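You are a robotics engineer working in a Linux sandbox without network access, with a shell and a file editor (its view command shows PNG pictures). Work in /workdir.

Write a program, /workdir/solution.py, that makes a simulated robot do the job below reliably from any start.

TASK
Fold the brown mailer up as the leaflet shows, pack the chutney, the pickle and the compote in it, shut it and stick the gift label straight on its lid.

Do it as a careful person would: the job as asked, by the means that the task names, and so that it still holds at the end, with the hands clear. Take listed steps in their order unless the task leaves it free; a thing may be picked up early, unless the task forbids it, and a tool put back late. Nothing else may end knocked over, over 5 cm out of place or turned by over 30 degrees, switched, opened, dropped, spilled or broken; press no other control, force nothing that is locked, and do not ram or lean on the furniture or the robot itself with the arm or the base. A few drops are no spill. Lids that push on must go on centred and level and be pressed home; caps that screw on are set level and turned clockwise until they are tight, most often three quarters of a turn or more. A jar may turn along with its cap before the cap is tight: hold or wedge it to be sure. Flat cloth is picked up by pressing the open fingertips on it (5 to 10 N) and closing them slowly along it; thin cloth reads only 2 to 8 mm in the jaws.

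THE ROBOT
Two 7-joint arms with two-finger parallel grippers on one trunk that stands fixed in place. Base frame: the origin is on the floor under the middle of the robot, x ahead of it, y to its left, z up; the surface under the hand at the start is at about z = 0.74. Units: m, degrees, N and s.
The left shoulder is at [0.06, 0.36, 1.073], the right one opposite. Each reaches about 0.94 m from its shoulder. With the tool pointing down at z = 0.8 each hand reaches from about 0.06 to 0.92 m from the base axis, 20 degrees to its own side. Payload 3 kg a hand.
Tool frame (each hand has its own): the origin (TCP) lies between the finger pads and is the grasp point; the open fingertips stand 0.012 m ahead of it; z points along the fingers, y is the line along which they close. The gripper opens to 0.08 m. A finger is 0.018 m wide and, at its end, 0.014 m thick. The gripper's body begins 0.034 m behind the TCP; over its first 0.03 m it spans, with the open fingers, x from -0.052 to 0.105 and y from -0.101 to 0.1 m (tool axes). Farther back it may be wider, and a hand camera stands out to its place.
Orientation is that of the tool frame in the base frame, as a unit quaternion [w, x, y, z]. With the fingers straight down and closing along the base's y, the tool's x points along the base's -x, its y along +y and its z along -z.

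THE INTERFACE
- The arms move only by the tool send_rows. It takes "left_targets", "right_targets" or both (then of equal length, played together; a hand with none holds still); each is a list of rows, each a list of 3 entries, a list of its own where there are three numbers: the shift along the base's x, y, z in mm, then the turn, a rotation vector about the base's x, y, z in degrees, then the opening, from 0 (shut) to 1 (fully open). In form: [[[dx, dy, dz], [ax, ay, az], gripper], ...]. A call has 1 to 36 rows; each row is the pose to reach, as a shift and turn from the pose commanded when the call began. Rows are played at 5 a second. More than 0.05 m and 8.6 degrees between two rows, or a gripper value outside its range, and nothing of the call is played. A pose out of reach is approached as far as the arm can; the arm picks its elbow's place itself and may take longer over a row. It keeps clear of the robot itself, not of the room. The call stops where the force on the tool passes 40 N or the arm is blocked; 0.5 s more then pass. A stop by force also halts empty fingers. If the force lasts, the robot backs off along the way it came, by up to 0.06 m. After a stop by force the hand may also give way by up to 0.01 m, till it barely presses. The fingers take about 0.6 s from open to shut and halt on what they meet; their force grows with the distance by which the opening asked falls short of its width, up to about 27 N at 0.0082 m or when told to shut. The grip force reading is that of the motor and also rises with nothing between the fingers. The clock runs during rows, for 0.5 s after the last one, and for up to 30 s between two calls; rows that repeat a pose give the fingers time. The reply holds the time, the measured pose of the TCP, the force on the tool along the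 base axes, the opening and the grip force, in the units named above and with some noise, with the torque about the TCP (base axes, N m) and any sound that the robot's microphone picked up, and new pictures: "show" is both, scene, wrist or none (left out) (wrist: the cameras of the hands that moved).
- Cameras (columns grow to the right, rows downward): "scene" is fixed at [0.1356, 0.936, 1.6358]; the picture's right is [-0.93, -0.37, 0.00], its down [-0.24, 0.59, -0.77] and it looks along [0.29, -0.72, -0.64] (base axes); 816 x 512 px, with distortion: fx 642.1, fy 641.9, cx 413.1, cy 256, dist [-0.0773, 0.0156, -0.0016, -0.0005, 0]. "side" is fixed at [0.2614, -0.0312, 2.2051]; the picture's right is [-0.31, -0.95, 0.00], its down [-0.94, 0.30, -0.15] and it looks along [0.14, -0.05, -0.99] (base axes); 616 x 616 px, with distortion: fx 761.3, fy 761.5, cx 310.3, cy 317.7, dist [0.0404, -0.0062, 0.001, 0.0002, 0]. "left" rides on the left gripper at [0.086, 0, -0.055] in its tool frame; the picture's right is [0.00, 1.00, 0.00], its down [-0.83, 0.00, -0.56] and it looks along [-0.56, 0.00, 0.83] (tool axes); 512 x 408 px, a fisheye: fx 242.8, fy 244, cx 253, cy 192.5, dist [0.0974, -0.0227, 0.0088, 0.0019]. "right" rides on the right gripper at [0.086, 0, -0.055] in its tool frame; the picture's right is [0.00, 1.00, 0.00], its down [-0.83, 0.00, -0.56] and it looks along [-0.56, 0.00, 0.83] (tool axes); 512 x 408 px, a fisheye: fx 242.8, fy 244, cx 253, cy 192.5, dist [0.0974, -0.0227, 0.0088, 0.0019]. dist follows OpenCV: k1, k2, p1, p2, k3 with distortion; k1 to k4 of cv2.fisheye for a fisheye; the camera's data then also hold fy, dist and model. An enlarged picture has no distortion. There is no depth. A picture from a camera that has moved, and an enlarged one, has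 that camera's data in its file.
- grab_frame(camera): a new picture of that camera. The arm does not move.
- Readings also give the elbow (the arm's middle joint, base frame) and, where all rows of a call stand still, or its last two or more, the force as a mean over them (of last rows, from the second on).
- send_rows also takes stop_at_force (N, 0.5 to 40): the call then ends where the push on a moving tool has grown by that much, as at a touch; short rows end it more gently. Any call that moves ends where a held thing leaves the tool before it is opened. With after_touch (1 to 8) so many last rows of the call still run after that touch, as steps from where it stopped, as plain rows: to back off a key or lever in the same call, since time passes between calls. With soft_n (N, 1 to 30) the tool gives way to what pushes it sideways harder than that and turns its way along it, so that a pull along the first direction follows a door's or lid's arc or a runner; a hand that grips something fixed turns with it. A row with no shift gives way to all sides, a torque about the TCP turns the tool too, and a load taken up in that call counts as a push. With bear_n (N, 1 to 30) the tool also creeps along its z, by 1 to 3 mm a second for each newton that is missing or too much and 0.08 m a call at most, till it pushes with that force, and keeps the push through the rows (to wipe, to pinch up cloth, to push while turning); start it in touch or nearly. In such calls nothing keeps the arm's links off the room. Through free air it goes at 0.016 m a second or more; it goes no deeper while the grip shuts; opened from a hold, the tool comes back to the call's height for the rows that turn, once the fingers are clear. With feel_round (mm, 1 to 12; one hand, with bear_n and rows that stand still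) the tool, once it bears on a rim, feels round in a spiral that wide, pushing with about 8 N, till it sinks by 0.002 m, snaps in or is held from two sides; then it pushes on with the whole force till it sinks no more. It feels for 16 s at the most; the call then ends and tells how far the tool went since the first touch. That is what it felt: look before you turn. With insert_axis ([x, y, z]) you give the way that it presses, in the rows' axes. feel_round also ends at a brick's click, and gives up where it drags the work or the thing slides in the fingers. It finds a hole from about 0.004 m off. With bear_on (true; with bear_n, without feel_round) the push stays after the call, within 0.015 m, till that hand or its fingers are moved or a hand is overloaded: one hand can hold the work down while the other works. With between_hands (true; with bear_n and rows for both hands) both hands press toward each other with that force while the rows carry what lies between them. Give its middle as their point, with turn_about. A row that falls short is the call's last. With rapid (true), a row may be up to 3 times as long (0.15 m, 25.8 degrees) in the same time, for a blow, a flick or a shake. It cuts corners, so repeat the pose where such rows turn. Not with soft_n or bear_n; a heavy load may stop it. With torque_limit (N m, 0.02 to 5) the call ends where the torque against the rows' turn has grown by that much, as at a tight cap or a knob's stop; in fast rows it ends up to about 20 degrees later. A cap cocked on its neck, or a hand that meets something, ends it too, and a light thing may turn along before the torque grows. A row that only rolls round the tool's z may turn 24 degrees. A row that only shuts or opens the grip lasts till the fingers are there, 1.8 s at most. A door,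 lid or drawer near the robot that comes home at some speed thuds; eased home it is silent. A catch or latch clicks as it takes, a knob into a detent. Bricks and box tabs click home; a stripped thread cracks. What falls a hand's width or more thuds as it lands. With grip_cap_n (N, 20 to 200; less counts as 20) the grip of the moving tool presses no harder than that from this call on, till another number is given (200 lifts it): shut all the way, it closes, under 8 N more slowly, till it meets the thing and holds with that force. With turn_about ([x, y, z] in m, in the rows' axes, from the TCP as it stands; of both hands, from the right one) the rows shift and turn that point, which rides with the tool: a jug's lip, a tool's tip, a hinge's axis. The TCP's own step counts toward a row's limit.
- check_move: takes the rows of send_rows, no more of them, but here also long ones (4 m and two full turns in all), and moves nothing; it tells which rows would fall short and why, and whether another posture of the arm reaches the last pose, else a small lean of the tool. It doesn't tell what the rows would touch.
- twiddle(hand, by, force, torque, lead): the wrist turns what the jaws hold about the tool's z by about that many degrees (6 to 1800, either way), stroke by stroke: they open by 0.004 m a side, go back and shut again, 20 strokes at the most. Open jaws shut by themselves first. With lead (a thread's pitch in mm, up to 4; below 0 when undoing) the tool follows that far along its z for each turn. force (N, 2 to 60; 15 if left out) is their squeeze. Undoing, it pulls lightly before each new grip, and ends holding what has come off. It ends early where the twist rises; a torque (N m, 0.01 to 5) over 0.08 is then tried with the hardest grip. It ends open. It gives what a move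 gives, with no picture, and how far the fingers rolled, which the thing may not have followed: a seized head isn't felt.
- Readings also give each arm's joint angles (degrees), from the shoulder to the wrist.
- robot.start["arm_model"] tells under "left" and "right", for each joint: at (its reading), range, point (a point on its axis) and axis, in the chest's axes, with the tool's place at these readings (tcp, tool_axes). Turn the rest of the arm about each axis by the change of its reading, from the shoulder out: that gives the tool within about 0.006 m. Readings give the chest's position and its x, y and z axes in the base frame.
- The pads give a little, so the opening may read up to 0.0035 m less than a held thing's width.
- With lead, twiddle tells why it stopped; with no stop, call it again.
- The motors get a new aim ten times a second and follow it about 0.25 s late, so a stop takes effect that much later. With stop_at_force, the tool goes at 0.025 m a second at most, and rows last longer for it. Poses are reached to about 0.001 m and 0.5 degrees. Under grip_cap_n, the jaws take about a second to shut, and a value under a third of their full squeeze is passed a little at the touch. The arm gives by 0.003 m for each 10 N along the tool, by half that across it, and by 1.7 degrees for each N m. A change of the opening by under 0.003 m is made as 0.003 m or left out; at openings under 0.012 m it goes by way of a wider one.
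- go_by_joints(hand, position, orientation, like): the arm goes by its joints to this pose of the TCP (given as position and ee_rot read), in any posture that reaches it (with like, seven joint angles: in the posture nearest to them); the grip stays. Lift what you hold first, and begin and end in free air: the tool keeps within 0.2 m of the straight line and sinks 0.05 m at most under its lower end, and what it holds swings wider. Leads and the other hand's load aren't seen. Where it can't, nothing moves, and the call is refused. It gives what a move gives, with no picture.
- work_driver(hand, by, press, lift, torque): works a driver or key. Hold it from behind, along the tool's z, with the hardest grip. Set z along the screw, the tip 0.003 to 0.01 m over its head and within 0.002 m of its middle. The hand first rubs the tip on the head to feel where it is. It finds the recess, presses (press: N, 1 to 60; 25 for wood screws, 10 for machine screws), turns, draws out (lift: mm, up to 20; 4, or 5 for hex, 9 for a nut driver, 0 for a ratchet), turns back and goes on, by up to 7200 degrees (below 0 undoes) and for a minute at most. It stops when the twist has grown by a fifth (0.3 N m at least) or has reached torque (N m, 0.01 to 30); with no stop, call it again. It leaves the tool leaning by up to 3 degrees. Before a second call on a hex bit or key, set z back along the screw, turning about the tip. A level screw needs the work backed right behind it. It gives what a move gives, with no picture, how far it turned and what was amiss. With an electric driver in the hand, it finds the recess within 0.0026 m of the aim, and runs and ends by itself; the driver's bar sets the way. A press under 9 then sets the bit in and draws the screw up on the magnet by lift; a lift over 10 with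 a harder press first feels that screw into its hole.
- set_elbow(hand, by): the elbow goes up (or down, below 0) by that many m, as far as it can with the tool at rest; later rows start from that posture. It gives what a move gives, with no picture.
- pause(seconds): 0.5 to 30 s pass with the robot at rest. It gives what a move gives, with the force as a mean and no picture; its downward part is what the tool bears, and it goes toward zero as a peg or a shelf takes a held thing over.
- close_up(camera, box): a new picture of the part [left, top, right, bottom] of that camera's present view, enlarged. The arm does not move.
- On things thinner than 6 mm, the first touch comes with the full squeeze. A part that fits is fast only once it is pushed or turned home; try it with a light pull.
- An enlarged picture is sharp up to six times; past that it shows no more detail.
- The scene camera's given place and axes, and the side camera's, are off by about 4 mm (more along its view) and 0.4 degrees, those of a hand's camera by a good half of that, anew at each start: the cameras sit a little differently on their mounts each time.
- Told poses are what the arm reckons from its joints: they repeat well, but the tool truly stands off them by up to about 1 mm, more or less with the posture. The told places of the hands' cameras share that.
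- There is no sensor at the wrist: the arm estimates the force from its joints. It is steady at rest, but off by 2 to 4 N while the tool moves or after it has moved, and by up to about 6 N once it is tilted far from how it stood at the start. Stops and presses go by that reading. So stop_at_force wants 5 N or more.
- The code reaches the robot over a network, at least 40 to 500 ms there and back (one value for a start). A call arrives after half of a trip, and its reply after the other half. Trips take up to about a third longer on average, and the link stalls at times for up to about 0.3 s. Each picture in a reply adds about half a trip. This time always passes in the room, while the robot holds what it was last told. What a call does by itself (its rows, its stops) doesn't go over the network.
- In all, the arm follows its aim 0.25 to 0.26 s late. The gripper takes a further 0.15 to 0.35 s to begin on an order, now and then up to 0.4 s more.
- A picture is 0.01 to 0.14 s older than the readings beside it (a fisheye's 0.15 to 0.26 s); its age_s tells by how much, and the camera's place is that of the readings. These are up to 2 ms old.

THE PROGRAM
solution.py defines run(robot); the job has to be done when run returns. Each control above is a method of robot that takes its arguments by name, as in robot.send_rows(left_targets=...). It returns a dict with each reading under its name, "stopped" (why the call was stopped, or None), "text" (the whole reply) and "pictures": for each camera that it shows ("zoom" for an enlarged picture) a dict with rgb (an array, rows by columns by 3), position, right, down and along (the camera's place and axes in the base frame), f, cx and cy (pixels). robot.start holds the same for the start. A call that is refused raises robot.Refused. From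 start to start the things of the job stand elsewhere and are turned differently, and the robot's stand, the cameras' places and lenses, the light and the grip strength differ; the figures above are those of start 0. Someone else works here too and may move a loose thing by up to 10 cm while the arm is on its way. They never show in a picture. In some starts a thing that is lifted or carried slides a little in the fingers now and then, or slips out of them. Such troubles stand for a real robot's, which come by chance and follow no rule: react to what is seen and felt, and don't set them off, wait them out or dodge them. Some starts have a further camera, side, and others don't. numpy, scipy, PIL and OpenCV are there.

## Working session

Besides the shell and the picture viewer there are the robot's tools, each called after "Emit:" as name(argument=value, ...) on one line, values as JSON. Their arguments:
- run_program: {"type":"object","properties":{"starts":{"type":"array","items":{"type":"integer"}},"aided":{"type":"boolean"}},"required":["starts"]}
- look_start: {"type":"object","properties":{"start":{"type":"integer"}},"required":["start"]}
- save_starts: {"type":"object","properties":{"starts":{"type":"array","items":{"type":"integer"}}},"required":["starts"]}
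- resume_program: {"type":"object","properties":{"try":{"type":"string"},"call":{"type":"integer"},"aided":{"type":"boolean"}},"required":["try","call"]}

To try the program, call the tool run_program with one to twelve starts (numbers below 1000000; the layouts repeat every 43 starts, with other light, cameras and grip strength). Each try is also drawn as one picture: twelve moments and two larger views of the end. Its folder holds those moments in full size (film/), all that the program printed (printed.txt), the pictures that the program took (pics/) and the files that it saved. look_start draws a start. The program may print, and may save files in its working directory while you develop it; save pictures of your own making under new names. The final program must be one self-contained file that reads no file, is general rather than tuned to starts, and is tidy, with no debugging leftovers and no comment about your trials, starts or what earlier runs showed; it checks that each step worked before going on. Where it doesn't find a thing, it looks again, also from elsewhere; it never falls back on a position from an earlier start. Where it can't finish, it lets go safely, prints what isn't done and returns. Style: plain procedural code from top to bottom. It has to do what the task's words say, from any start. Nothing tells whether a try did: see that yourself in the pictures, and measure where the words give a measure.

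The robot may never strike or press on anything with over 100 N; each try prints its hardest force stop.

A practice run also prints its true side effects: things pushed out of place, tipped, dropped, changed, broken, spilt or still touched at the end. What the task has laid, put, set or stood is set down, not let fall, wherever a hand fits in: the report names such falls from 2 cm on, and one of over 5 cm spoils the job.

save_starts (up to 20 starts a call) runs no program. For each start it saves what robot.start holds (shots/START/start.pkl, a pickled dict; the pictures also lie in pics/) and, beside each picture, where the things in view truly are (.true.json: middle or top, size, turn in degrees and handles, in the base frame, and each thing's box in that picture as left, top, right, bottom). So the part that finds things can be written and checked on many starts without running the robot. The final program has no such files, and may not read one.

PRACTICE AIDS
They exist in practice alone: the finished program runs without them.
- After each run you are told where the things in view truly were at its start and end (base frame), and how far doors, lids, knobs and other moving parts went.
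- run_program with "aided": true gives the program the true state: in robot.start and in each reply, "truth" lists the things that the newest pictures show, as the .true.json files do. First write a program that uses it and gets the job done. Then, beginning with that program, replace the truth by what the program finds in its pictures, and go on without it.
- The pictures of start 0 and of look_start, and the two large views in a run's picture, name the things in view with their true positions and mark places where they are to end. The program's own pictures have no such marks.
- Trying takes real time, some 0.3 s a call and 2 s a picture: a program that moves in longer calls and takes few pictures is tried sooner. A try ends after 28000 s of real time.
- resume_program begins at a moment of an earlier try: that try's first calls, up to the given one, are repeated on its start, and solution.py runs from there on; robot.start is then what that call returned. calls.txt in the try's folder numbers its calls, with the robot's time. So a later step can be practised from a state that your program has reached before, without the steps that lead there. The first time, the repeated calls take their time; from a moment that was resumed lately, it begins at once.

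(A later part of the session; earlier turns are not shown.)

```bash
cd /workdir && cat src/p0_base.py src/p1_model.py src/p3_robot.py
```

```text
"""Fold the mailer, pack three jars in it, shut it and stick the gift label on its lid.

Lengths are in mm and angles in degrees. The box frame has its origin on the table under the
middle of the mailer's base, with x toward the lid and y to the left. A hand's pose is a
tuple (TCP position, rotation matrix, opening) in the robot's base frame.
"""
import cv2
import numpy as np
from scipy.optimize import least_squares
from scipy.spatial.transform import Rotation

TABLE = 740.0
HANDS = ('left', 'right')
SIDE = {'left': 1, 'right': -1}
OTHER = {'left': 'right', 'right': 'left'}
DOWN = np.diag([-1.0, 1.0, -1.0])  # fingers down, closing along y, camera on the robot's side
S = {}  # what the program knows: last readings, commanded poses, the mailer's place and folds


# ---------------------------------------------------------------- geometry

def vec(*values):
    return np.array(values, float)


def sin(angle):
    return np.sin(np.radians(angle))


def cos(angle):
    return np.cos(np.radians(angle))


def along(angle):
    return vec(cos(angle), sin(angle))


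def turn(rotation_vector):
    return cv2.Rodrigues(np.radians(np.array(rotation_vector, float)))[0]


def rx(angle):
    return turn((angle, 0, 0))


def ry(angle):
    return turn((0, angle, 0))


def rz(angle):
    return turn((0, 0, angle))


def turn_between(first, second):
    return np.degrees(Rotation.from_matrix(second @ first.T).as_rotvec())


def to_world(points, place=None):
    x, y, yaw = S['place'] if place is None else place
    return np.array(points, float) @ rz(yaw).T + (x, y, TABLE)


def to_box(points, place=None):
    x, y, yaw = S['place'] if place is None else place
    return (np.array(points, float) - (x, y, TABLE)) @ rz(yaw)


def pose_at(point, rotation=DOWN, opening=0, tip=(0, 0, 12)):
    """The pose that puts the tool's point `tip` on a point of the box frame."""
    rotation = rz(S['place'][2]) @ rotation
    return to_world(point) - rotation @ vec(*tip), rotation, opening


# ---------------------------------------------------------------- the mailer's panels

def mirrored(half):
    return half + [(x, -y) for x, y in half[::-1]]


def cut_panels():
    """Each panel of the flat blank: parent, a point on its crease, outward direction, outline."""
    panels = {
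        'base': (None, (0, 0), (1, 0), mirrored([(-66.5, 108.5), (66.5, 108.5)])),
        'back': ('base', (66.5, 0), (1, 0), mirrored([(66.5, 104.5), (135.5, 104.5)])),
        'front': ('base', (-66.5, 0), (-1, 0),
                  mirrored([(-124, 0), (-127.5, 8), (-135.5, 11.5), (-135.5, 104.5), (-66.5, 104.5)])),
        'lid': ('back', (135.5, 0), (1, 0), mirrored([(135.5, 97), (265.5, 97)])),
        'tuck': ('lid', (265.5, 0), (1, 0),
                 mirrored([(265.5, 92), (307, 92), (317, 89.3), (324.3, 82), (327, 72)])),
    }
    ear = [(70.5, 105), (132, 105), (131.5, 141.5), (117, 167), (70.5, 167)]
    inner = [(64, 184.3), (60.8, 251), (47, 251), (47, 253.5), (22, 253.5), (22, 251)]
    wing = [(258.5, 97), (237, 156.5), (193, 156.5), (164, 138.5), (151, 126.5), (144, 117), (139.5, 106),
            (138.5, 97)]
    for hand, side in SIDE.items():
        for name, parent, crease, outline in (
                ('back ear', 'back', 105, ear),
                ('front ear', 'front', 105, [(-x, y) for x, y in ear]),
                ('outer', 'base', 108.5, [(67.5, 108.5), (67.5, 177.5), (-67.5, 177.5), (-67.5, 108.5)]),
                ('ridge', hand + ' outer', 177.5, [(64, 177.5), (64, 184.3), (-64, 184.3), (-64, 177.5)]),
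                ('inner', hand + ' ridge', 184.3, inner + [(-x, y) for x, y in inner[::-1]]),
                ('wing', 'lid', 97, wing)):
            panels[hand + ' ' + name] = (parent, (0, side * crease), (0, side),
                                         [(x, side * y) for x, y in outline])
    return panels


def outline_marks(panels):
    """Points every few mm round each panel: panel number, place and direction of the edge."""
    marks = []
    for number, panel in enumerate(panels.values()):
        corners = np.array(panel[3], float)
        for a, b in zip(corners, np.roll(corners, -1, 0)):
            length = np.linalg.norm(b - a)
            count = int(np.ceil(length / 4))
            marks += [(number, *(a + (b - a) * (i + 0.5) / count), *(b - a) / length) for i in range(count)]
    marks = np.array(marks)
    return marks[:, 0].astype(int), np.pad(marks[:, 1:3], ((0, 0), (0, 1))), np.pad(marks[:, 3:], ((0, 0), (0, 1)))


PANELS = cut_panels()
MARK_PANEL, MARK_POINT, MARK_DIRECTION = outline_marks(PANELS)


def panel_frames(folds):
    """Rotations and shifts that take each panel from the flat blank to its folded place."""
    frames = {None: (np.eye(3), np.zeros(3))}
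    for name, (parent, crease, outward, _) in PANELS.items():
        rotation, shift = frames[parent]
        bend = turn(vec(outward[1], -outward[0], 0) * folds[name])
        pivot = vec(*crease, 1.5)
        frames[name] = rotation @ bend, shift + rotation @ (pivot - bend @ pivot)
    return [np.array([frames[name][i] for name in PANELS]) for i in (0, 1)]


def folded(points, panel, place, folds):
    """Where points of the flat blank, each on the panel of that number, are in the world."""
    rotations, shifts = panel_frames(folds)
    return to_world(np.einsum('nij,nj->ni', rotations[panel], points) + shifts[panel], place)


# ---------------------------------------------------------------- moving the arms

def command(name, **arguments):
    reply = getattr(S['robot'], name)(**arguments)
    if 'left_position' in reply:
        S['last'] = reply
    S['clicks'] += sum(line.count('click') for line in reply['text'].split('\n') if line.startswith('heard'))
    return reply


def measured(hand):
    w, x, y, z = S['last'][hand + '_ee_rot']
    return np.array(S['last'][hand + '_position']) * 1000, Rotation.from_quat([x, y, z, w]).as_matrix()


def adopt_measured(hand):
    S[hand] = (*measured(hand), S[hand][2])


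def force(hand):
    return np.array(S['last'][hand + '_contact_force']) @ rz(S['place'][2])


def gap(hand):
    return S['last'][hand + '_opening'] * 1000


def tip_of(hand, tip=(0, 0, 12)):
    position, rotation = measured(hand)
    return to_box(position + rotation @ vec(*tip))


def shifted(pose, shift=(0, 0, 0), opening=None):
    """The pose moved along the box's axes, maybe with another opening."""
    return pose[0] + rz(S['place'][2]) @ vec(*shift), pose[1], pose[2] if opening is None else opening


def blend(first, second, part):
    return (first[0] + (second[0] - first[0]) * part, turn(turn_between(first[1], second[1]) * part) @ first[1],
            first[2] + (second[2] - first[2]) * part)


def as_rows(hand, poses):
    return [[(position - S[hand][0]).tolist(), turn_between(S[hand][1], rotation).tolist(),
             float(np.clip(opening / 80, 0, 1))] for position, rotation, opening in poses]


def play(paths, speed, dwell):
    rows = {hand: [] for hand in paths}
    for legs in zip(*(zip([S[hand]] + path, path) for hand, path in paths.items())):
        seconds = max(max(np.linalg.norm(b[0] - a[0]) / speed, np.linalg.norm(turn_between(a[1], b[1])) / 40)
                      for a, b in legs)
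        count = max(int(np.ceil(seconds * 5)), 1)
        for hand, (a, b) in zip(paths, legs):
            rows[hand] += [blend(a, b, (i + 1) / count) for i in range(count)]
    rows = {hand: poses + poses[-1:] * dwell for hand, poses in rows.items()}
    for first in range(0, max(map(len, rows.values())), 36):
        chunk = {hand: poses[first:first + 36] for hand, poses in rows.items()}
        reply = command('send_rows', **{hand + '_targets': as_rows(hand, poses) for hand, poses in chunk.items()})
        S.update({hand: poses[-1] for hand, poses in chunk.items()})
        # A stop takes the measured pose as the commanded one for both hands, a shortfall for that hand.
        halted = [hand for hand in HANDS if reply['stopped']
                  or any(line.startswith(hand) and 'out of reach' in line for line in reply['text'].split('\n'))]
        for hand in halted:
            adopt_measured(hand)
        if halted:
            return False
    return True


def move_both(paths, speed=150, dwell=0):
    """Play equally long lists of poses, one list a hand. True unless the robot stopped or fell short."""
    resting = {hand: S[hand] for hand in HANDS if hand not in paths}
    finished = play(paths, speed, dwell)
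    for hand, pose in resting.items():
        if np.linalg.norm(S[hand][0] - pose[0]) > 1.5:  # a stop has slackened this hand's hold
            play({hand: [pose]}, 15, 0)
    return finished


def move(hand, *poses, **options):
    return move_both({hand: list(poses)}, **options)


def rise(hand, height=90):
    return move(hand, shifted(S[hand], (0, 0, height)))


def set_jaws(hand, opening, dwell=3):
    return move(hand, shifted(S[hand], opening=opening), dwell=dwell)


def arm_chain(hand, angles):
    """The TCP's position and rotation, and a point on each joint's axis, for these joint angles."""
    model = S['arm_model'][hand]
    rotation, shift = np.array(S['last']['chest axes']).T, np.array(S['last']['chest position']) * 1000
    joints = []
    for axis, point, change in zip(model['axis'], np.array(model['point']) * 1000, np.array(angles) - model['at']):
        joints.append(rotation @ point + shift)
        bend = turn(np.array(axis) * change)
        rotation, shift = rotation @ bend, shift + rotation @ (point - bend @ point)
    return rotation @ np.array(model['tcp']) * 1000 + shift, rotation @ np.array(model['tool_axes']).T, joints


def swivel(hand, joints):
    """How far the elbow is swung outward from the upright plane through shoulder and wrist."""
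    line, elbow = joints[5] - joints[1], joints[3] - joints[1]
    level = np.cross((0, 0, 1), line)
    upward = np.cross(line, level) / np.linalg.norm(line)
    return SIDE[hand] * np.degrees(np.arctan2(elbow @ level, elbow @ upward))


def solve_arm(hand, pose, elbow):
    """Joint angles for a pose, clear of their ends and with the elbow swung out by about `elbow`, and their cost."""
    low, high = np.array(S['arm_model'][hand]['range']).T

    def misses(angles):
        position, rotation, joints = arm_chain(hand, angles)
        return np.r_[position - pose[0], 3 * turn_between(pose[1], rotation), 0.1 * (swivel(hand, joints) - elbow),
                     0.3 * np.maximum(18 - np.minimum(angles - low, high - angles), 0)]

    postures = [least_squares(misses, vec(0, 25, -10 * SIDE[hand], 130, 0, 25, roll), bounds=(low + 2, high - 2),
                              max_nfev=60) for roll in (-135, -45, 45)]
    best = min(postures, key=lambda posture: round(posture.cost, 1))
    return best.x, best.cost


def go_by_joints(hand, pose, elbow=20, later=None):
    """Go to a pose in free air, in a posture that leaves the arm room to move on, maybe to a later pose."""
    x, y, z, w = Rotation.from_matrix(pose[1]).as_quat()
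    try:
        command('go_by_joints', hand=hand, position=(pose[0] / 1000).tolist(), orientation=[w, x, y, z],
                like=solve_arm(hand, later or pose, elbow)[0].tolist())
        S[hand] = (pose[0], pose[1], S[hand][2])
    except S['robot'].Refused:
        move(hand, pose)


def in_reach(hand, poses):
    return 'every row is in reach' in command('check_move', **{hand + '_targets': as_rows(hand, poses)})['text']


def look(*hands):
    """Fresh views from the hands' cameras, taken once the arms are at rest."""
    command('pause', seconds=0.5)
    return [make_view(hand, command('grab_frame', camera=hand)['pictures'][hand]) for hand in hands]


def raise_elbow(hand):
    """Rows can let the elbow sink toward the robot's middle or far out; this brings it back up."""
    if not -20 < swivel(hand, arm_chain(hand, S['last'][hand + '_joint angles'])[2]) < 60:
        command('set_elbow', hand=hand, by=0.3)


def hover(hand, pose, height=140):
    """Go up, then across to above the pose, with the TCP at least this high over the table."""
    position, rotation, opening = S[hand]
    level = max(TABLE + height, pose[0][2])
    above = vec(*pose[0][:2], level), pose[1], pose[2]
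    move(hand, (vec(*position[:2], max(level, position[2])), rotation, opening), above, speed=220)
    raise_elbow(hand)
    if np.linalg.norm(S[hand][0] - above[0]) > 35 and not move(hand, above):
        go_by_joints(hand, above)


def press_down(hand, newtons):
    """Lower the hand till it bears on what is under it with this force."""
    for _ in range(6):
        missing = newtons - (force(hand)[2] - S['unloaded'][hand])
        if abs(missing) < 3:
            return
        move(hand, shifted(S[hand], (0, 0, -np.clip(missing / 3.2, -5, 5))), speed=12)


def touch_down(hand, pose, newtons):
    """From just above a surface, bear on it at this pose."""
    S['unloaded'][hand] = force(hand)[2]
    move(hand, shifted(pose, (0, 0, -newtons / 5)), speed=15)
    press_down(hand, newtons)


def observe(hands, *doubtful):
    """Look at the mailer and update its place and folds; those named may be far from what was expected.

    If the model fits badly, the mailer is searched for, and the first hand looks again from higher up.
    """
    slack = {name: 3 for name, angle in S['folds'].items() if angle > 3}
    slack.update({name: 0.7 for name in S['locked']}, **dict.fromkeys(doubtful, 8))
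    expected, fits = (S['place'], S['folds']), []
    for attempt in range(4):
        if attempt > 1:
            rise(hands[0], 40)
        views = look(*hands)
        S['place'], S['folds'] = expected[0], dict(expected[1])
        if attempt % 2:
            S['place'] = search_mailer(views, 120, 30)
        if doubtful:
            S['place'] = fit_mailer(views, slack)[0]
        for name in doubtful:
            S['folds'][name] = scan_fold(views, name)
        place, folds, _, count, share = fit_mailer(views, slack)
        fits.append((share * (count > 25), place, folds))
        if fits[-1][0] > 0.8:
            break
    share, S['place'], S['folds'] = max(fits, key=lambda fit: fit[0])
    if share < 0.6:
        raise RuntimeError('the mailer is lost from sight')


def start_up(robot):
    S.update(robot=robot, last=robot.start, arm_model=robot.start['arm_model'], place=vec(500, 0, 0),
             folds=dict.fromkeys(PANELS, 0.0), mount={hand: np.zeros(6) for hand in HANDS}, white={},
             unloaded={}, locked=[], clicks=0, carried=None)
    for hand in HANDS:
        S[hand] = (*measured(hand), gap(hand))
```

```bash
cd /workdir && cat src/p6_fold.py src/p9_run.py
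```

```text
# ---------------------------------------------------------------- folding the tray

def finger_pose(hand, x, y, z, opening, lean=0, finger=1):
    """Put the inner face of the outer (1) or inner (-1) fingertip at a point; y and lean count outward."""
    side = SIDE[hand]
    return pose_at((x, side * y, z), rx(-side * lean) @ DOWN, opening, (0, finger * side * opening / 2, 12))


def underside(angle, length):
    """A point on the underside of a raised flap, outward and upward from its crease."""
    return vec(0, 1.5) + length * along(angle) + 1.5 * along(angle - 90)


def hold_flat(hand):
    """Keep the blank pressed down with both open fingertips; they are set anew if it has moved."""
    side = SIDE[hand]
    y, lean = (160, 18) if S['folds'][hand + ' inner'] > 10 else (215, 12)
    for _ in range(4):
        pose = pose_at((0, side * y, 3), rx(-side * lean) @ rz(-90 * side) @ DOWN, 80)
        if np.linalg.norm(S[hand][0] - pose[0]) < 13:
            press_down(hand, 26)
            return
        hover(OTHER[hand], finger_pose(OTHER[hand], 0, 200, 135, 80, finger=0))
        hover(hand, pose)
        move(hand, shifted(pose, (0, 0, 7)))
        touch_down(hand, pose, 26)
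        observe([OTHER[hand]])
    raise RuntimeError('the blank could not be held down')


def lift_flap(hand, x, crease, length, bite):
    """Raise a flat flap by friction: a pad pushes on its edge and carries that up along its arc."""
    def pad(out, up, lean=3.5):
        return finger_pose(hand, x, crease + out, up, 80, lean)

    hover(hand, pad(length + 8, 7))
    move(hand, pad(length + 8, 7))
    if move(hand, pad(length + 6, 0.2), pad(length - bite, 0.2), speed=25):
        arc = [pad(*((length - bite) * along(angle) + (0, 0.2))) for angle in range(6, 67, 6)]
        move(hand, *arc, pad(*(length * along(66) + 6)), pad(length + 6, length * sin(66), 10))


def bend_flap(hand, x, crease, length, farthest, last_lean, last_opening):
    """Get a finger behind a raised flap and lay the flap over, so that it stays bent."""
    def pad(point, lean=20, opening=80):
        return finger_pose(hand, x, crease + point[0], point[1], opening, lean)

    def over(angle):
        return pad(underside(angle, np.interp(angle, (70, 110), (length - 12, 50))),
                   np.interp(angle, (70, 130), (20, last_lean)), np.interp(angle, (90, 130), (80, last_opening)))

    hover(hand, pad((length + 10, 9)))
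    move(hand, pad((length + 10, 9)))
    scoop = [pad(underside(angle, length) - np.interp(angle, (20, 65), (17, 12)) * along(70))
             for angle in np.arange(20, 66, 7.5)]
    if move(hand, *scoop, *map(over, [*range(75, farthest - 8, 10), farthest - 6, farthest - 3, farthest]), dwell=1):
        move(hand, *map(over, range(farthest - 10, 70, -12)), pad((40, 60)))


def inspect(hand, x, y, **expected):
    """Look down on the mailer from above a point; the folds named should have come to these angles."""
    hover(hand, finger_pose(hand, x, y, 135, 80, finger=0))
    S['folds'].update(expected)
    observe([hand], *expected)


def crease_flaps(hand):
    """Stand this side's ears up and start its inner wall, while the other hand holds the blank."""
    for name, x, crease, length, enough in ((hand + ' back ear', 92, 105, 62, 80),
                                            (hand + ' front ear', -92, 105, 62, 80),
                                            (hand + ' inner', 0, 184.5, 66, 18)):
        for attempt in range(6):
            hold_flat(OTHER[hand])
            if S['folds'][name] < 18:
                lift_flap(hand, x, crease, length, 4 + attempt % 3)
                inspect(hand, max(x, -40), crease + 40, **{name: 29})
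            else:
                bend_flap(hand, x, crease, length, 176, 12, 30)
                inspect(hand, max(x, -40), crease + 60, **{name: 91})
            if S['folds'][name] > enough:
                break
        else:
            raise RuntimeError(f'the {name} flap could not be creased')


def ear_pose(hand, way, wall, lean, opening, away=0):
    """Pinch pose on an upright ear of the back (way 1) or front (-1) wall, which is raised by `wall`."""
    out, up = vec(66.5, 1.5) + 50 * along(wall) + 42 * along(wall + 90) + away * along(90 - lean)
    return pose_at((way * out, SIDE[hand] * 105, up), ry(way * lean) @ DOWN, opening, (0, 0, 0))


def raise_wall(hand, name, lean, sweep, keep=False):
    """Pinch the wall's ear and turn with it. Unless told to keep it, ease it back and let go."""
    way, start = (1 if name == 'back' else -1), S['folds'][name]

    def pinch(wall, opening=0, away=0):
        return ear_pose(hand, way, wall, lean - (wall - start), opening, away)

    hover(hand, pinch(start, 40, 35))
    move(hand, pinch(start, 40, 35), pinch(start, 40))
    set_jaws(hand, 0, 4)
    raised = gap(hand) > 1.2 and move(hand, *map(pinch, np.linspace(start, start + sweep, 9)[1:]))
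    if raised and keep:
        return True
    if raised:
        move(hand, *map(pinch, np.linspace(start + sweep, 0.565 * (start + sweep) - 6, 5)[1:]))
    set_jaws(hand, 40, 2)
    move(hand, (S[hand][0] - 45 * S[hand][1][:, 2], S[hand][1], 40))
    return False


def crease_front_wall():
    """Bend the front wall up in strokes till it stays high enough for a finger to drag it."""
    for _ in range(5):
        hold_flat('left')
        start = S['folds']['front']
        sweep = min(87 - start, 64)
        raise_wall('right', 'front', sweep - 52, sweep)
        inspect('right', -40, 175, front=0.565 * (start + sweep) - 9)
        if S['folds']['front'] > 33:
            return
    raise RuntimeError('the front wall could not be creased')


def stand_back_wall():
    """Raise the back wall in strokes, as the hand can turn only so far; the last one keeps hold."""
    for _ in range(6):
        hold_flat('right')
        start = S['folds']['back']
        if start < 22:
            raise_wall('left', 'back', 50 + start / 8, 56)
        elif raise_wall('left', 'back', 56, 95 - start, keep=True):
            S['folds']['back'] = 91
            return
        hover('left', finger_pose('left', 20, 280, 135, 80, finger=0))
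        S['folds']['back'] = 0.565 * (start + 52) - 12
        observe(HANDS, 'back')
    raise RuntimeError('the back wall could not be raised')


def prong_pose(x, z, opening=55):
    """The right hand's fingers lie across the right ears; (x, z) is the front finger's lower inner edge."""
    return pose_at((x, -105, z), rx(78) @ rz(-90) @ DOWN, opening, (-9.5, -opening / 2, 3))


def front_ear_top(wall):
    """Where a finger lying on the front ear's upper corner touches it."""
    def edge(part):
        out, up = (64 - 13.5 * part) * along(wall) + (37.5 + 24.5 * part) * along(wall + 90)
        return vec(-66.5 - out, 1.5 + up)

    return edge(0.32) if wall < 61 else edge(0) + (9, 0)


def hold_both_walls():
    """Drag the front wall up by its ear with one finger; the other finger lands on the back ear."""
    inspect('right', -40, 200, front=S['folds']['front'])
    start = S['folds']['front']
    above = prong_pose(*front_ear_top(start) + (0, 25))
    go_by_joints('right', shifted(above, (0, -70, 110)), 10)
    move('right', shifted(above, (0, 0, 30)), above)
    move('right', prong_pose(*front_ear_top(start) - (0, 5.5)), speed=30)
    move('right', *(prong_pose(*front_ear_top(wall) - (0, 5.5)) for wall in np.linspace(start, 90, 9)[1:]), speed=60)
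    move('right', prong_pose(*front_ear_top(90) + (5, -6.5), 47), dwell=3)
    set_jaws('left', 40)
    move('left', shifted(S['left'], (0, 0, 35)), pose_at((-5, 125, 120), DOWN, 40))
    inspect('left', -20, 270, front=91, back=91)
    if min(S['folds']['front'], S['folds']['back']) < 85:
        raise RuntimeError('the front and back walls do not stay up')


def side_wall_point(outer, inner, length):
    """A point on the inner wall, given the directions of the outer and the inner wall."""
    return (vec(108.5, 1.5) + 69 * along(outer) + 7 * along(outer + 0.13 * (inner - outer))
            + length * along(inner))


def raise_side_wall(hand):
    """Pinch the upright inner wall and carry it up, which creases the outer wall."""
    def pinch(outer, opening=0):
        lean = np.interp(outer, (0, 40), (4, -10))
        return finger_pose(hand, 0, *side_wall_point(outer, 90 - lean, 44), opening, lean, 0)

    hover(hand, pinch(0, 50))
    move(hand, pinch(0, 50))
    set_jaws(hand, 0, 4)
    if gap(hand) > 1.2:
        move(hand, *map(pinch, [*np.linspace(0, 88, 8)[1:], 75, 60, 45]))
    set_jaws(hand, 50, 2)


def roll_in(hand):
    """With one finger behind the inner wall and one on the ridge, roll the wall over the ears."""
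    def behind(outer, inner, length):
        return side_wall_point(outer, inner, length) + 1.5 * along(inner - 90)

    def claw(outer, inner, length):
        point = behind(outer, inner, length)
        span = vec(108.5, 0) + underside(outer, 73) - point
        lean = max(0, np.degrees(np.arcsin(10 / np.linalg.norm(span)) - np.arctan2(span[1], span[0])))
        return finger_pose(hand, 0, *point, span @ along(-lean), lean, -1)

    ready = finger_pose(hand, 0, 195, 100, 66, 40, -1)
    hover(hand, ready)
    return (move(hand, ready, *(finger_pose(hand, 0, *behind(44, inner, 50), 66, 40, -1)
                                for inner in (100, 115, 130, 146)), claw(48, 148, 48), dwell=2)
            and move(hand, claw(65, 158, 48), claw(80, 170, 48), claw(88, 185, 48))
            and move(hand, claw(90, 205, 46), claw(90, 225, 46), claw(90, 243, 50), speed=60))


def latch(hand):
    """Press the ridge down with the palm while a finger draws the tabs over their slots."""
    def astride(y, z, opening=28):
        return finger_pose(hand, 0, y, z, opening, finger=0)

    S['clicks'] = 0
    move(hand, astride(100, 34, 22), astride(102, 34, 18), astride(104, 34, 14), speed=15, dwell=3)
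    move(hand, astride(105, 34, 60), dwell=2)
    S['unloaded'][hand] = force(hand)[2]
    move(hand, astride(121, 33, 60), astride(121, 24, 56), speed=25)
    move(hand, *(astride(121, 23, opening) for opening in (50, 45, 40, 36, 32)), astride(121, 22), dwell=2)
    # The wall jams while the finger pulls hard on it, so the finger eases off under the palm's push.
    for newtons in (30, 36):
        press_down(hand, newtons)
        for _ in range(9):
            if S['clicks'] < 2:
                move(hand, shifted(S[hand], (0, -SIDE[hand], 0)), dwell=1)
        if S['clicks'] < 2:
            move(hand, astride(tip_of(hand)[1] * SIDE[hand], 23), astride(121, 22), speed=15, dwell=1)
    press_down(hand, 32)
    move(hand, astride(tip_of(hand)[1] * SIDE[hand], 31, 44), dwell=2)
    rise(hand, 80)
    return S['clicks'] > 1


def fold_side(hand):
    """Crease the side's inner and outer wall, roll them over the ears and latch them."""
    outer, ridge, inner = (hand + ' ' + name for name in ('outer', 'ridge', 'inner'))
    for _ in range(8):
        if S['folds'][outer] > 30:
            latched = roll_in(hand) and latch(hand)
            S['folds'].update({ridge: 90, inner: 90} if latched else {ridge: 34, inner: 76})
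            inspect(hand, -20, 270, **{outer: 90 if latched else 51})
            if S['folds'][outer] > 84:
                S['locked'] += [outer, ridge, inner, hand + ' front ear', hand + ' back ear', 'front', 'back']
                S['folds'].update(dict.fromkeys(S['locked'], 90))
                return
        elif S['folds'][inner] > 50:
            raise_side_wall(hand)
            S['folds'][inner] = 55
            inspect(hand, -20, 270, **{outer: 37})
        else:
            bend_flap(hand, 0, 184.5, 66, 150, 25, 80)
            inspect(hand, -20, 270, **{inner: 72})
    raise RuntimeError(f'the {hand} wall did not latch')


def hold_left_ridge():
    def palm(y, z):
        return pose_at((0, y, z), rx(-12) @ DOWN, 80, (0, -30, -35))

    hover('left', palm(107, 82), 150)
    move('left', palm(107, 82))
    move('left', palm(114, 76), speed=25)
    touch_down('left', palm(114, 72), 14)


def crease_blank():
    for hand in HANDS:
        crease_flaps(hand)
    crease_front_wall()


def stand_walls():
    stand_back_wall()
    hold_both_walls()


def fold_left():
    fold_side('left')
    move('right', shifted(S['right'], (0, 0, 15), 60), shifted(S['right'], (0, -70, 130), 60))
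    go_by_joints('right', finger_pose('right', -20, 270, 170, 80, finger=0))
    observe(['right'])


def fold_right():
    hold_left_ridge()
    observe(['right'])
    fold_side('right')
    move('left', shifted(S['left'], (0, -7, 12)))
    inspect('left', -20, 270)


STEPS = [survey, make_room, crease_blank, stand_walls, fold_left, fold_right, pack, shut, stick_label]


def run(robot):
    start_up(robot)
    for step in STEPS:
        step()
```

```bash
cd /workdir && cat src/p4_place.py src/p5_clear.py src/p2b_things.py
```

```text
# ---------------------------------------------------------------- surveying the table

MAP_CENTRE, MAP_HALF, MAP_CELL = (600, 0), 850, 5
SURVEY = ((430, 200, 15), (450, 350, 20), (570, 280, 0),  # x, y and tilt of the hands; the first three always
          (520, 170, 15), (500, 430, 15), (640, 380, 5), (640, 180, 10))


def agreed(sightings, count):
    """The `count` places that most sightings agree on, each seen at least twice."""
    places = []
    while sightings and len(places) < count:
        groups = [[other for other in sightings if np.linalg.norm(other[:2] - one[:2]) < 16] for one in sightings]
        group = max(groups[::-1], key=len)
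        if len(group) < 2:
            break
        places.append(np.median(group, 0))
        sightings = [one for one in sightings if np.linalg.norm(one[:2] - places[-1][:2]) > 40]
    return places


def view_from(x, y, tilt):
    move_both({hand: [(vec(x, side * y, TABLE + 340), ry(tilt) @ DOWN, 80)] for hand, side in SIDE.items()},
              speed=220)
    return look(*HANDS)


def calibrate_cameras():
    """Look at the flat blank with the hands turned two ways, which shows how their cameras sit."""
    for _ in range(3):
        x, y, _ = S['place']
        views = []
        for height, yaw in ((280, 0), (280, 90), (140, 90), (140, 0)):
            move_both({hand: [(vec(max(x, 430), y + side * 165, TABLE + height), rz(-side * yaw) @ DOWN, 80)]
                       for hand, side in SIDE.items()}, speed=220)
            views += look(*HANDS)
        S['place'] = search_mailer(views[-2:], 120, 45)
        S['place'], _, S['mount'], _, share = fit_mailer(views, {}, calibrate=True)
        if share > 0.85:
            return views
        S['mount'] = {hand: np.zeros(6) for hand in HANDS}
    raise RuntimeError('the mailer is not found')


def survey():
    """Find the mailer, the jars and the label, and map the free part of the table."""
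    views = [make_view(hand, S['last']['pictures'][hand]) for hand in HANDS]
    views += [view for spot in SURVEY[:3] for view in view_from(*spot)]
    S['place'] = search_mailer(views, 320, 90)
    close_views = calibrate_cameras()
    for further in SURVEY[3:] + (None,):
        jars = agreed([jar for view in views for jar in find_jars(view)], 3)
        label = agreed([label for label in map(find_label, views) if label is not None], 1)
        if len(jars) == 3 and label:
            break
        if further is None:
            raise RuntimeError('a jar or the label is not found')
        views += view_from(*further)
    S['jars'] = dict(zip(('compote', 'chutney', 'pickle'), sorted(jars, key=lambda jar: jar[2])))
    S['label'] = label[0]
    map_table(views + close_views)


def map_cells(points):
    """Column and row in the table's map."""
    return (points[..., 1::-1] - MAP_CENTRE[::-1] + MAP_HALF) / MAP_CELL


def map_table(views):
    """Maps of the distance to what stands fixed on the table, and of the distance from its edge."""
    grid = plan_grid(MAP_CENTRE, MAP_HALF, MAP_CELL)
    bare = np.zeros(grid.shape[:2], np.uint8)
    for view in views:
        places = pixels(view, grid)
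        lit = sample(view['rgb'], places)[..., 2] > 0.25 * view['white'][2]
        bare |= (sample(view['table'].astype(np.float32), places) > 0.5) & lit & (places[..., 1] < 245)  # clear of the fingers
    patches = cv2.findContours(cv2.morphologyEx(bare, cv2.MORPH_OPEN, disc(8)), cv2.RETR_EXTERNAL,
                               cv2.CHAIN_APPROX_SIMPLE)[0]
    corners = np.vstack([patch for patch in patches if cv2.contourArea(patch) * MAP_CELL ** 2 > 200 ** 2])
    top = cv2.fillPoly(bare * 0, [cv2.convexHull(corners)], 1)
    blank = map_cells(to_world(MARK_POINT))
    loose = cv2.dilate(fill_panels(bare.shape, [blank]), disc(1))
    for jar in S['jars'].values():
        cv2.circle(loose, map_cells(jar).round().astype(int), 9, 1, -1)
    fixed = cv2.morphologyEx(top & (1 - (bare | loose)), cv2.MORPH_OPEN, disc(4))
    feeder = to_world([(x, y, 0) for x, y in mirrored([(-57, 40), (-34, 60), (86, 60)])], S['label'])
    cv2.fillPoly(fixed, [map_cells(feeder).round().astype(np.int32)], 1)
    for name, region in (('clearance', 1 - fixed), ('inland', top)):
        S[name] = (cv2.distanceTransform(region, cv2.DIST_L2, 5)
                   - cv2.distanceTransform(1 - region, cv2.DIST_L2, 5)) * MAP_CELL


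def shortfall(name, points, wanted):
    """By how much each row of world points fails to keep the wanted distance in this map."""
    return np.maximum(wanted - sample(S[name], map_cells(points)), 0).max(-1)


def rectangle(x_low, x_high, y_low, y_high):
    return [(x, y, 0) for x in np.linspace(x_low, x_high, 12) for y in np.linspace(y_low, y_high, 12)]


def placing_trouble(places):
    """How far the flat blank at these places comes too near an obstacle or hangs over the table's edge."""
    return (shortfall('clearance', np.array([to_world(MARK_POINT[::3], place) for place in places]), 20)
            + shortfall('inland', np.array([to_world(rectangle(-67, 67, -177, 177), place) for place in places]), 5))


def wrist_reach(hand, x, y, places):
    """Level distance from the shoulder to a wrist at this point beside the mailer, for each of its places."""
    shoulder = arm_chain(hand, S['arm_model'][hand]['at'])[2][1]
    return np.array([np.linalg.norm((to_world((x, SIDE[hand] * y, 0), place) - shoulder)[:2]) for place in places])


def choose_workplace():
    """A place square to the robot with room for both hands round the blank and for the jars on its left."""
    places = np.array([(x, y, 0) for x in range(380, 541, 5) for y in range(-100, 281, 10)], float)
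    hands = rectangle(-140, 110, -400, 345) + rectangle(-200, 145, -260, 260) + rectangle(145, 250, 0, 220)
    trouble = (placing_trouble(places) + shortfall('clearance', np.array([to_world(hands, p) for p in places]), 15)
               + shortfall('inland', np.array([to_world([(200, 320, 0)], place) for place in places]), 45))
    cramped = sum(np.maximum(350 - wrist_reach(hand, -92, y, places), 0) ** 2 for hand in HANDS for y in (110, 230))
    stretched = np.maximum(wrist_reach('left', 296, 105, places) - 725, 0) ** 2
    return places[np.argmin(4 * trouble + cramped / 500 + stretched / 200 + (places[:, 1] / 80) ** 2)]


def plan_slide(goal):
    """Places by which the blank slides to the goal without brushing anything."""
    def route(via):
        return np.vstack([np.linspace(S['place'], via, 7), np.linspace(via, goal, 7)[1:]])

    def cost(places):
        return placing_trouble(places).sum() + 0.1 * np.linalg.norm(np.diff(places, axis=0) * (1, 1, 3), axis=1).sum()

    return min((route((S['place'] + goal) / 2 + (x, y, (goal - S['place'])[2] * part))
                for x in (0, -30, 30, -60) for y in (0, -50, 50) for part in (0, -0.5, 0.5)), key=cost)


def in_the_way(points, route):
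    """Whether jars at these points would hinder the blank on its route or the left hand at the route's end."""
    x, y, _ = to_box(points, route[-1]).T
    swept = np.vstack([to_world(MARK_POINT[::4], place) for place in route])
    near = np.array([np.linalg.norm(swept - point, axis=1).min() < 55 for point in points])
    return near | (y < 385) & (x < 145) | (y < 295)


def parking_spot(name, route):
    spots = to_world([(x, y, 0) for x in range(-40, 400, 15) for y in range(300, 560, 15)], route[-1])
    others = np.array([jar[:2] for other, jar in S['jars'].items() if other != name])
    crowding = np.maximum(90 - np.linalg.norm(spots[:, None, :2] - others, axis=2).min(1), 0)
    trouble = (100 * in_the_way(spots, route) + crowding + shortfall('clearance', spots[:, None], 80)
               + shortfall('inland', spots[:, None], 55))
    return spots[np.argmin(10 * trouble + np.linalg.norm(spots - to_world((120, 330, 0), route[-1]), axis=1))]


# ---------------------------------------------------------------- making room

GRIP_HEIGHT = 30  # of the fingertips over a jar's foot


def jar_pose(place, height, yaw, opening):
    return vec(*place[:2], TABLE + height + 12), rz(yaw) @ DOWN, opening


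def holds_jar():
    return abs(gap('left') - 2 * JAR_RADIUS) < 6


def spot_jars():
    """Update the jars' places from the left hand's camera; gives the names of those seen."""
    seen = find_jars(look('left')[0], S['left'][0], 240, 1)
    pairs = sorted((np.linalg.norm((jar - known) / (70, 70, 6)), name, number)
                   for name, known in S['jars'].items() for number, jar in enumerate(seen))
    matched = {}
    for distance, name, number in pairs:
        if distance < 3.5 and name not in matched and number not in matched.values():
            matched[name] = number
            S['jars'][name] = vec(*seen[number][:2], S['jars'][name][2])
    return matched


def grip_yaw(name, place):
    """The hand's yaw, near the box's, that keeps the open fingers clear of the other jars."""
    def room(yaw):
        fingers = [place[:2] + along(yaw + 90) * reach for reach in (-47, 47)]
        return min([np.linalg.norm(finger - jar[:2]) for finger in fingers
                    for other, jar in S['jars'].items() if other != name] + [52]) - 0.03 * abs(yaw)

    return max(range(-75, 76, 15), key=room)


def pick_jar(name):
    """Take a jar by its sides with the left hand and lift it a little; gives the hand's yaw."""
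    for shift in ((0, 0), (0, 0), (-70, 0), (0, 90), (70, 0), (0, 0), (0, -40), (0, 0)):
        aim = S['jars'][name][:2]
        yaw = grip_yaw(name, aim)
        hover('left', jar_pose(aim + shift, 130, yaw, 80))
        if name not in spot_jars() or np.linalg.norm(S['jars'][name][:2] - aim - shift) > 20:
            continue
        place = S['jars'][name]
        if move('left', jar_pose(place, 70, yaw, 80), jar_pose(place, GRIP_HEIGHT, yaw, 80), speed=100):
            set_jaws('left', 0)
            if holds_jar() and rise('left', 15) and holds_jar():
                return yaw
        set_jaws('left', 80)
    raise RuntimeError(f'the {name} could not be picked up')


def set_jar_down(place, floor, yaw, opening):
    """Lower the held jar till it stands, and let go; False if it was lost before."""
    move('left', jar_pose(place, floor + GRIP_HEIGHT + 12, yaw, 0), speed=100)
    move('left', jar_pose(place, floor + GRIP_HEIGHT - 1, yaw, 0), speed=20)
    held = holds_jar()
    set_jaws('left', opening)
    return held


def park_jar(name, route):
    for _ in range(3):
        pick_jar(name)
        spot = parking_spot(name, route)
        yaw = grip_yaw(name, spot)
        hover('left', jar_pose(spot, 90, yaw, 0), 100)
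        if not holds_jar():
            S['jars'][name][:2] = measured('left')[0][:2]
            continue
        S['jars'][name][:2] = spot[:2]
        if set_jar_down(spot, 0, yaw, 80):
            return
    raise RuntimeError(f'the {name} could not be moved aside')


def slide_blank(route):
    """Press a fingertip on each side wall and slide the blank along the route."""
    def tips(height):
        return {hand: [pose_at((0, side * 150, height))] for hand, side in SIDE.items()}

    move_both(tips(8))
    S['unloaded'] = {hand: force(hand)[2] for hand in HANDS}
    move_both(tips(0), speed=15)
    for hand in HANDS:
        press_down(hand, 12)
    held = {hand: (to_box(S[hand][0]), rz(-S['place'][2]) @ S[hand][1]) for hand in HANDS}
    move_both({hand: [(to_world(point, place), rz(place[2]) @ rotation, 0) for place in route[1:]]
               for hand, (point, rotation) in held.items()}, speed=45)
    S['place'] = vec(*(measured('left')[0] + measured('right')[0])[:2] / 2, route[-1][2])


def view_blank():
    for poses in ({hand: [shifted(S[hand], (0, 0, max(TABLE + 150 - S[hand][0][2], 0)))] for hand in HANDS},
                  {hand: [pose_at((0, side * 150, 150))] for hand, side in SIDE.items()}):
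        move_both(poses, speed=220)
    observe(HANDS)


def make_room():
    """Move the jars that are in the way, then slide the blank to where both hands can work on it."""
    goal = choose_workplace()
    for _ in range(8):
        route = plan_slide(goal)
        hindering = [name for name, jar in S['jars'].items() if in_the_way(vec(*jar[:2], TABLE)[None], route)[0]]
        if hindering:
            hover('right', (vec(450, -330, TABLE + 220), DOWN, 80))
            for name in hindering:
                park_jar(name, route)
        expected = S['place']
        view_blank()
        if np.linalg.norm(S['place'] - expected) > 15:
            continue
        if (abs(S['place'] - goal) < (8, 12, 2.5)).all():
            return
        slide_blank(plan_slide(goal))
        view_blank()
    raise RuntimeError('the mailer could not be slid to a free place')


# ---------------------------------------------------------------- seeing the other things

JARS = ('chutney', 'pickle', 'compote')
JAR_HEIGHT, JAR_RADIUS = 45, 26
LABEL_HEIGHT, LABEL_LENGTH, LABEL_WIDTH = 75, 114, 76


def disc(radius):
    return cv2.getStructuringElement(cv2.MORPH_ELLIPSE, (2 * int(radius) + 1,) * 2)


def white_patches(view, grid, cell, area):
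    """White outlines of about this area on a level grid, and the grid's log colours as shares of white."""
    red, green, blue = np.log(sample(view['rgb'], pixels(view, grid), 4) / view['white']).transpose(2, 0, 1)
    whiteness = cv2.morphologyEx(np.minimum(red + 0.1, 2 * blue - red), cv2.MORPH_CLOSE, disc(3 / cell))
    outlines = [outline for level in (-0.5, -0.7, -0.3, -0.9, -0.1, -1.1) for outline in
                cv2.findContours((whiteness > level).astype(np.uint8), cv2.RETR_LIST, cv2.CHAIN_APPROX_NONE)[0]
                if abs(cv2.contourArea(outline) * cell ** 2 / area - 1) < 0.4]
    return outlines, red, green, blue


def find_jars(view, centre=(600, 100), half=600, cell=2, height=JAR_HEIGHT):
    """(x, y, hue) of each jar top: a white disc in a coloured ring. Hue 0 is red, 60 yellow."""
    grid = plan_grid(centre, half, cell) + (0, 0, height)
    outlines, red, green, blue = white_patches(view, grid, cell, 1050)
    directions = along(np.arange(0, 360, 10)).T / cell
    jars = []
    for outline in outlines:
        middle, axes, _ = cv2.fitEllipse(outline)
        place = grid[0, 0, :2] + vec(*middle[::-1]) * cell
        if min(axes) < 0.85 * max(axes) or any(np.linalg.norm(jar[:2] - place) < JAR_RADIUS for jar in jars):
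            continue
        if (sample(red - blue, (middle + directions * 22)[None]) > 0.4).mean() > 0.7:
            r, g, b = (np.median(np.exp(sample(colour, (middle + directions * 20)[None])))
                       for colour in (red, green, blue))
            jars.append(vec(*place, np.degrees(np.arctan2(3 ** 0.5 * (g - b), 2 * r - g - b))))
    return jars


def find_label(view, centre=(600, -100), half=600, cell=2, height=LABEL_HEIGHT):
    """(x, y, yaw) of a white rectangle of the label's size on a darker ground, or None."""
    grid = plan_grid(centre, half, cell) + (0, 0, height)
    outlines, _, _, blue = white_patches(view, grid, cell, LABEL_LENGTH * LABEL_WIDTH)
    for outline in outlines:
        body = cv2.morphologyEx(cv2.fillPoly(np.zeros(blue.shape, np.uint8), [outline], 1), cv2.MORPH_OPEN,
                                disc(12 / cell))
        if not body.any():
            continue
        (column, row), sides, angle = cv2.minAreaRect(cv2.findNonZero(body))
        around = cv2.dilate(body, disc(14 / cell)) > cv2.dilate(body, disc(6 / cell))
        if (abs(np.sort(sides) * cell - (LABEL_WIDTH, LABEL_LENGTH)).max() < 9
                and np.median(blue[body > 0]) - np.median(blue[around]) > 0.6):
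            yaw = (-angle + (90 if sides[0] > sides[1] else 0) + 90) % 180 - 90
            return vec(*(grid[0, 0, :2] + vec(row, column) * cell), yaw)
    return None
```

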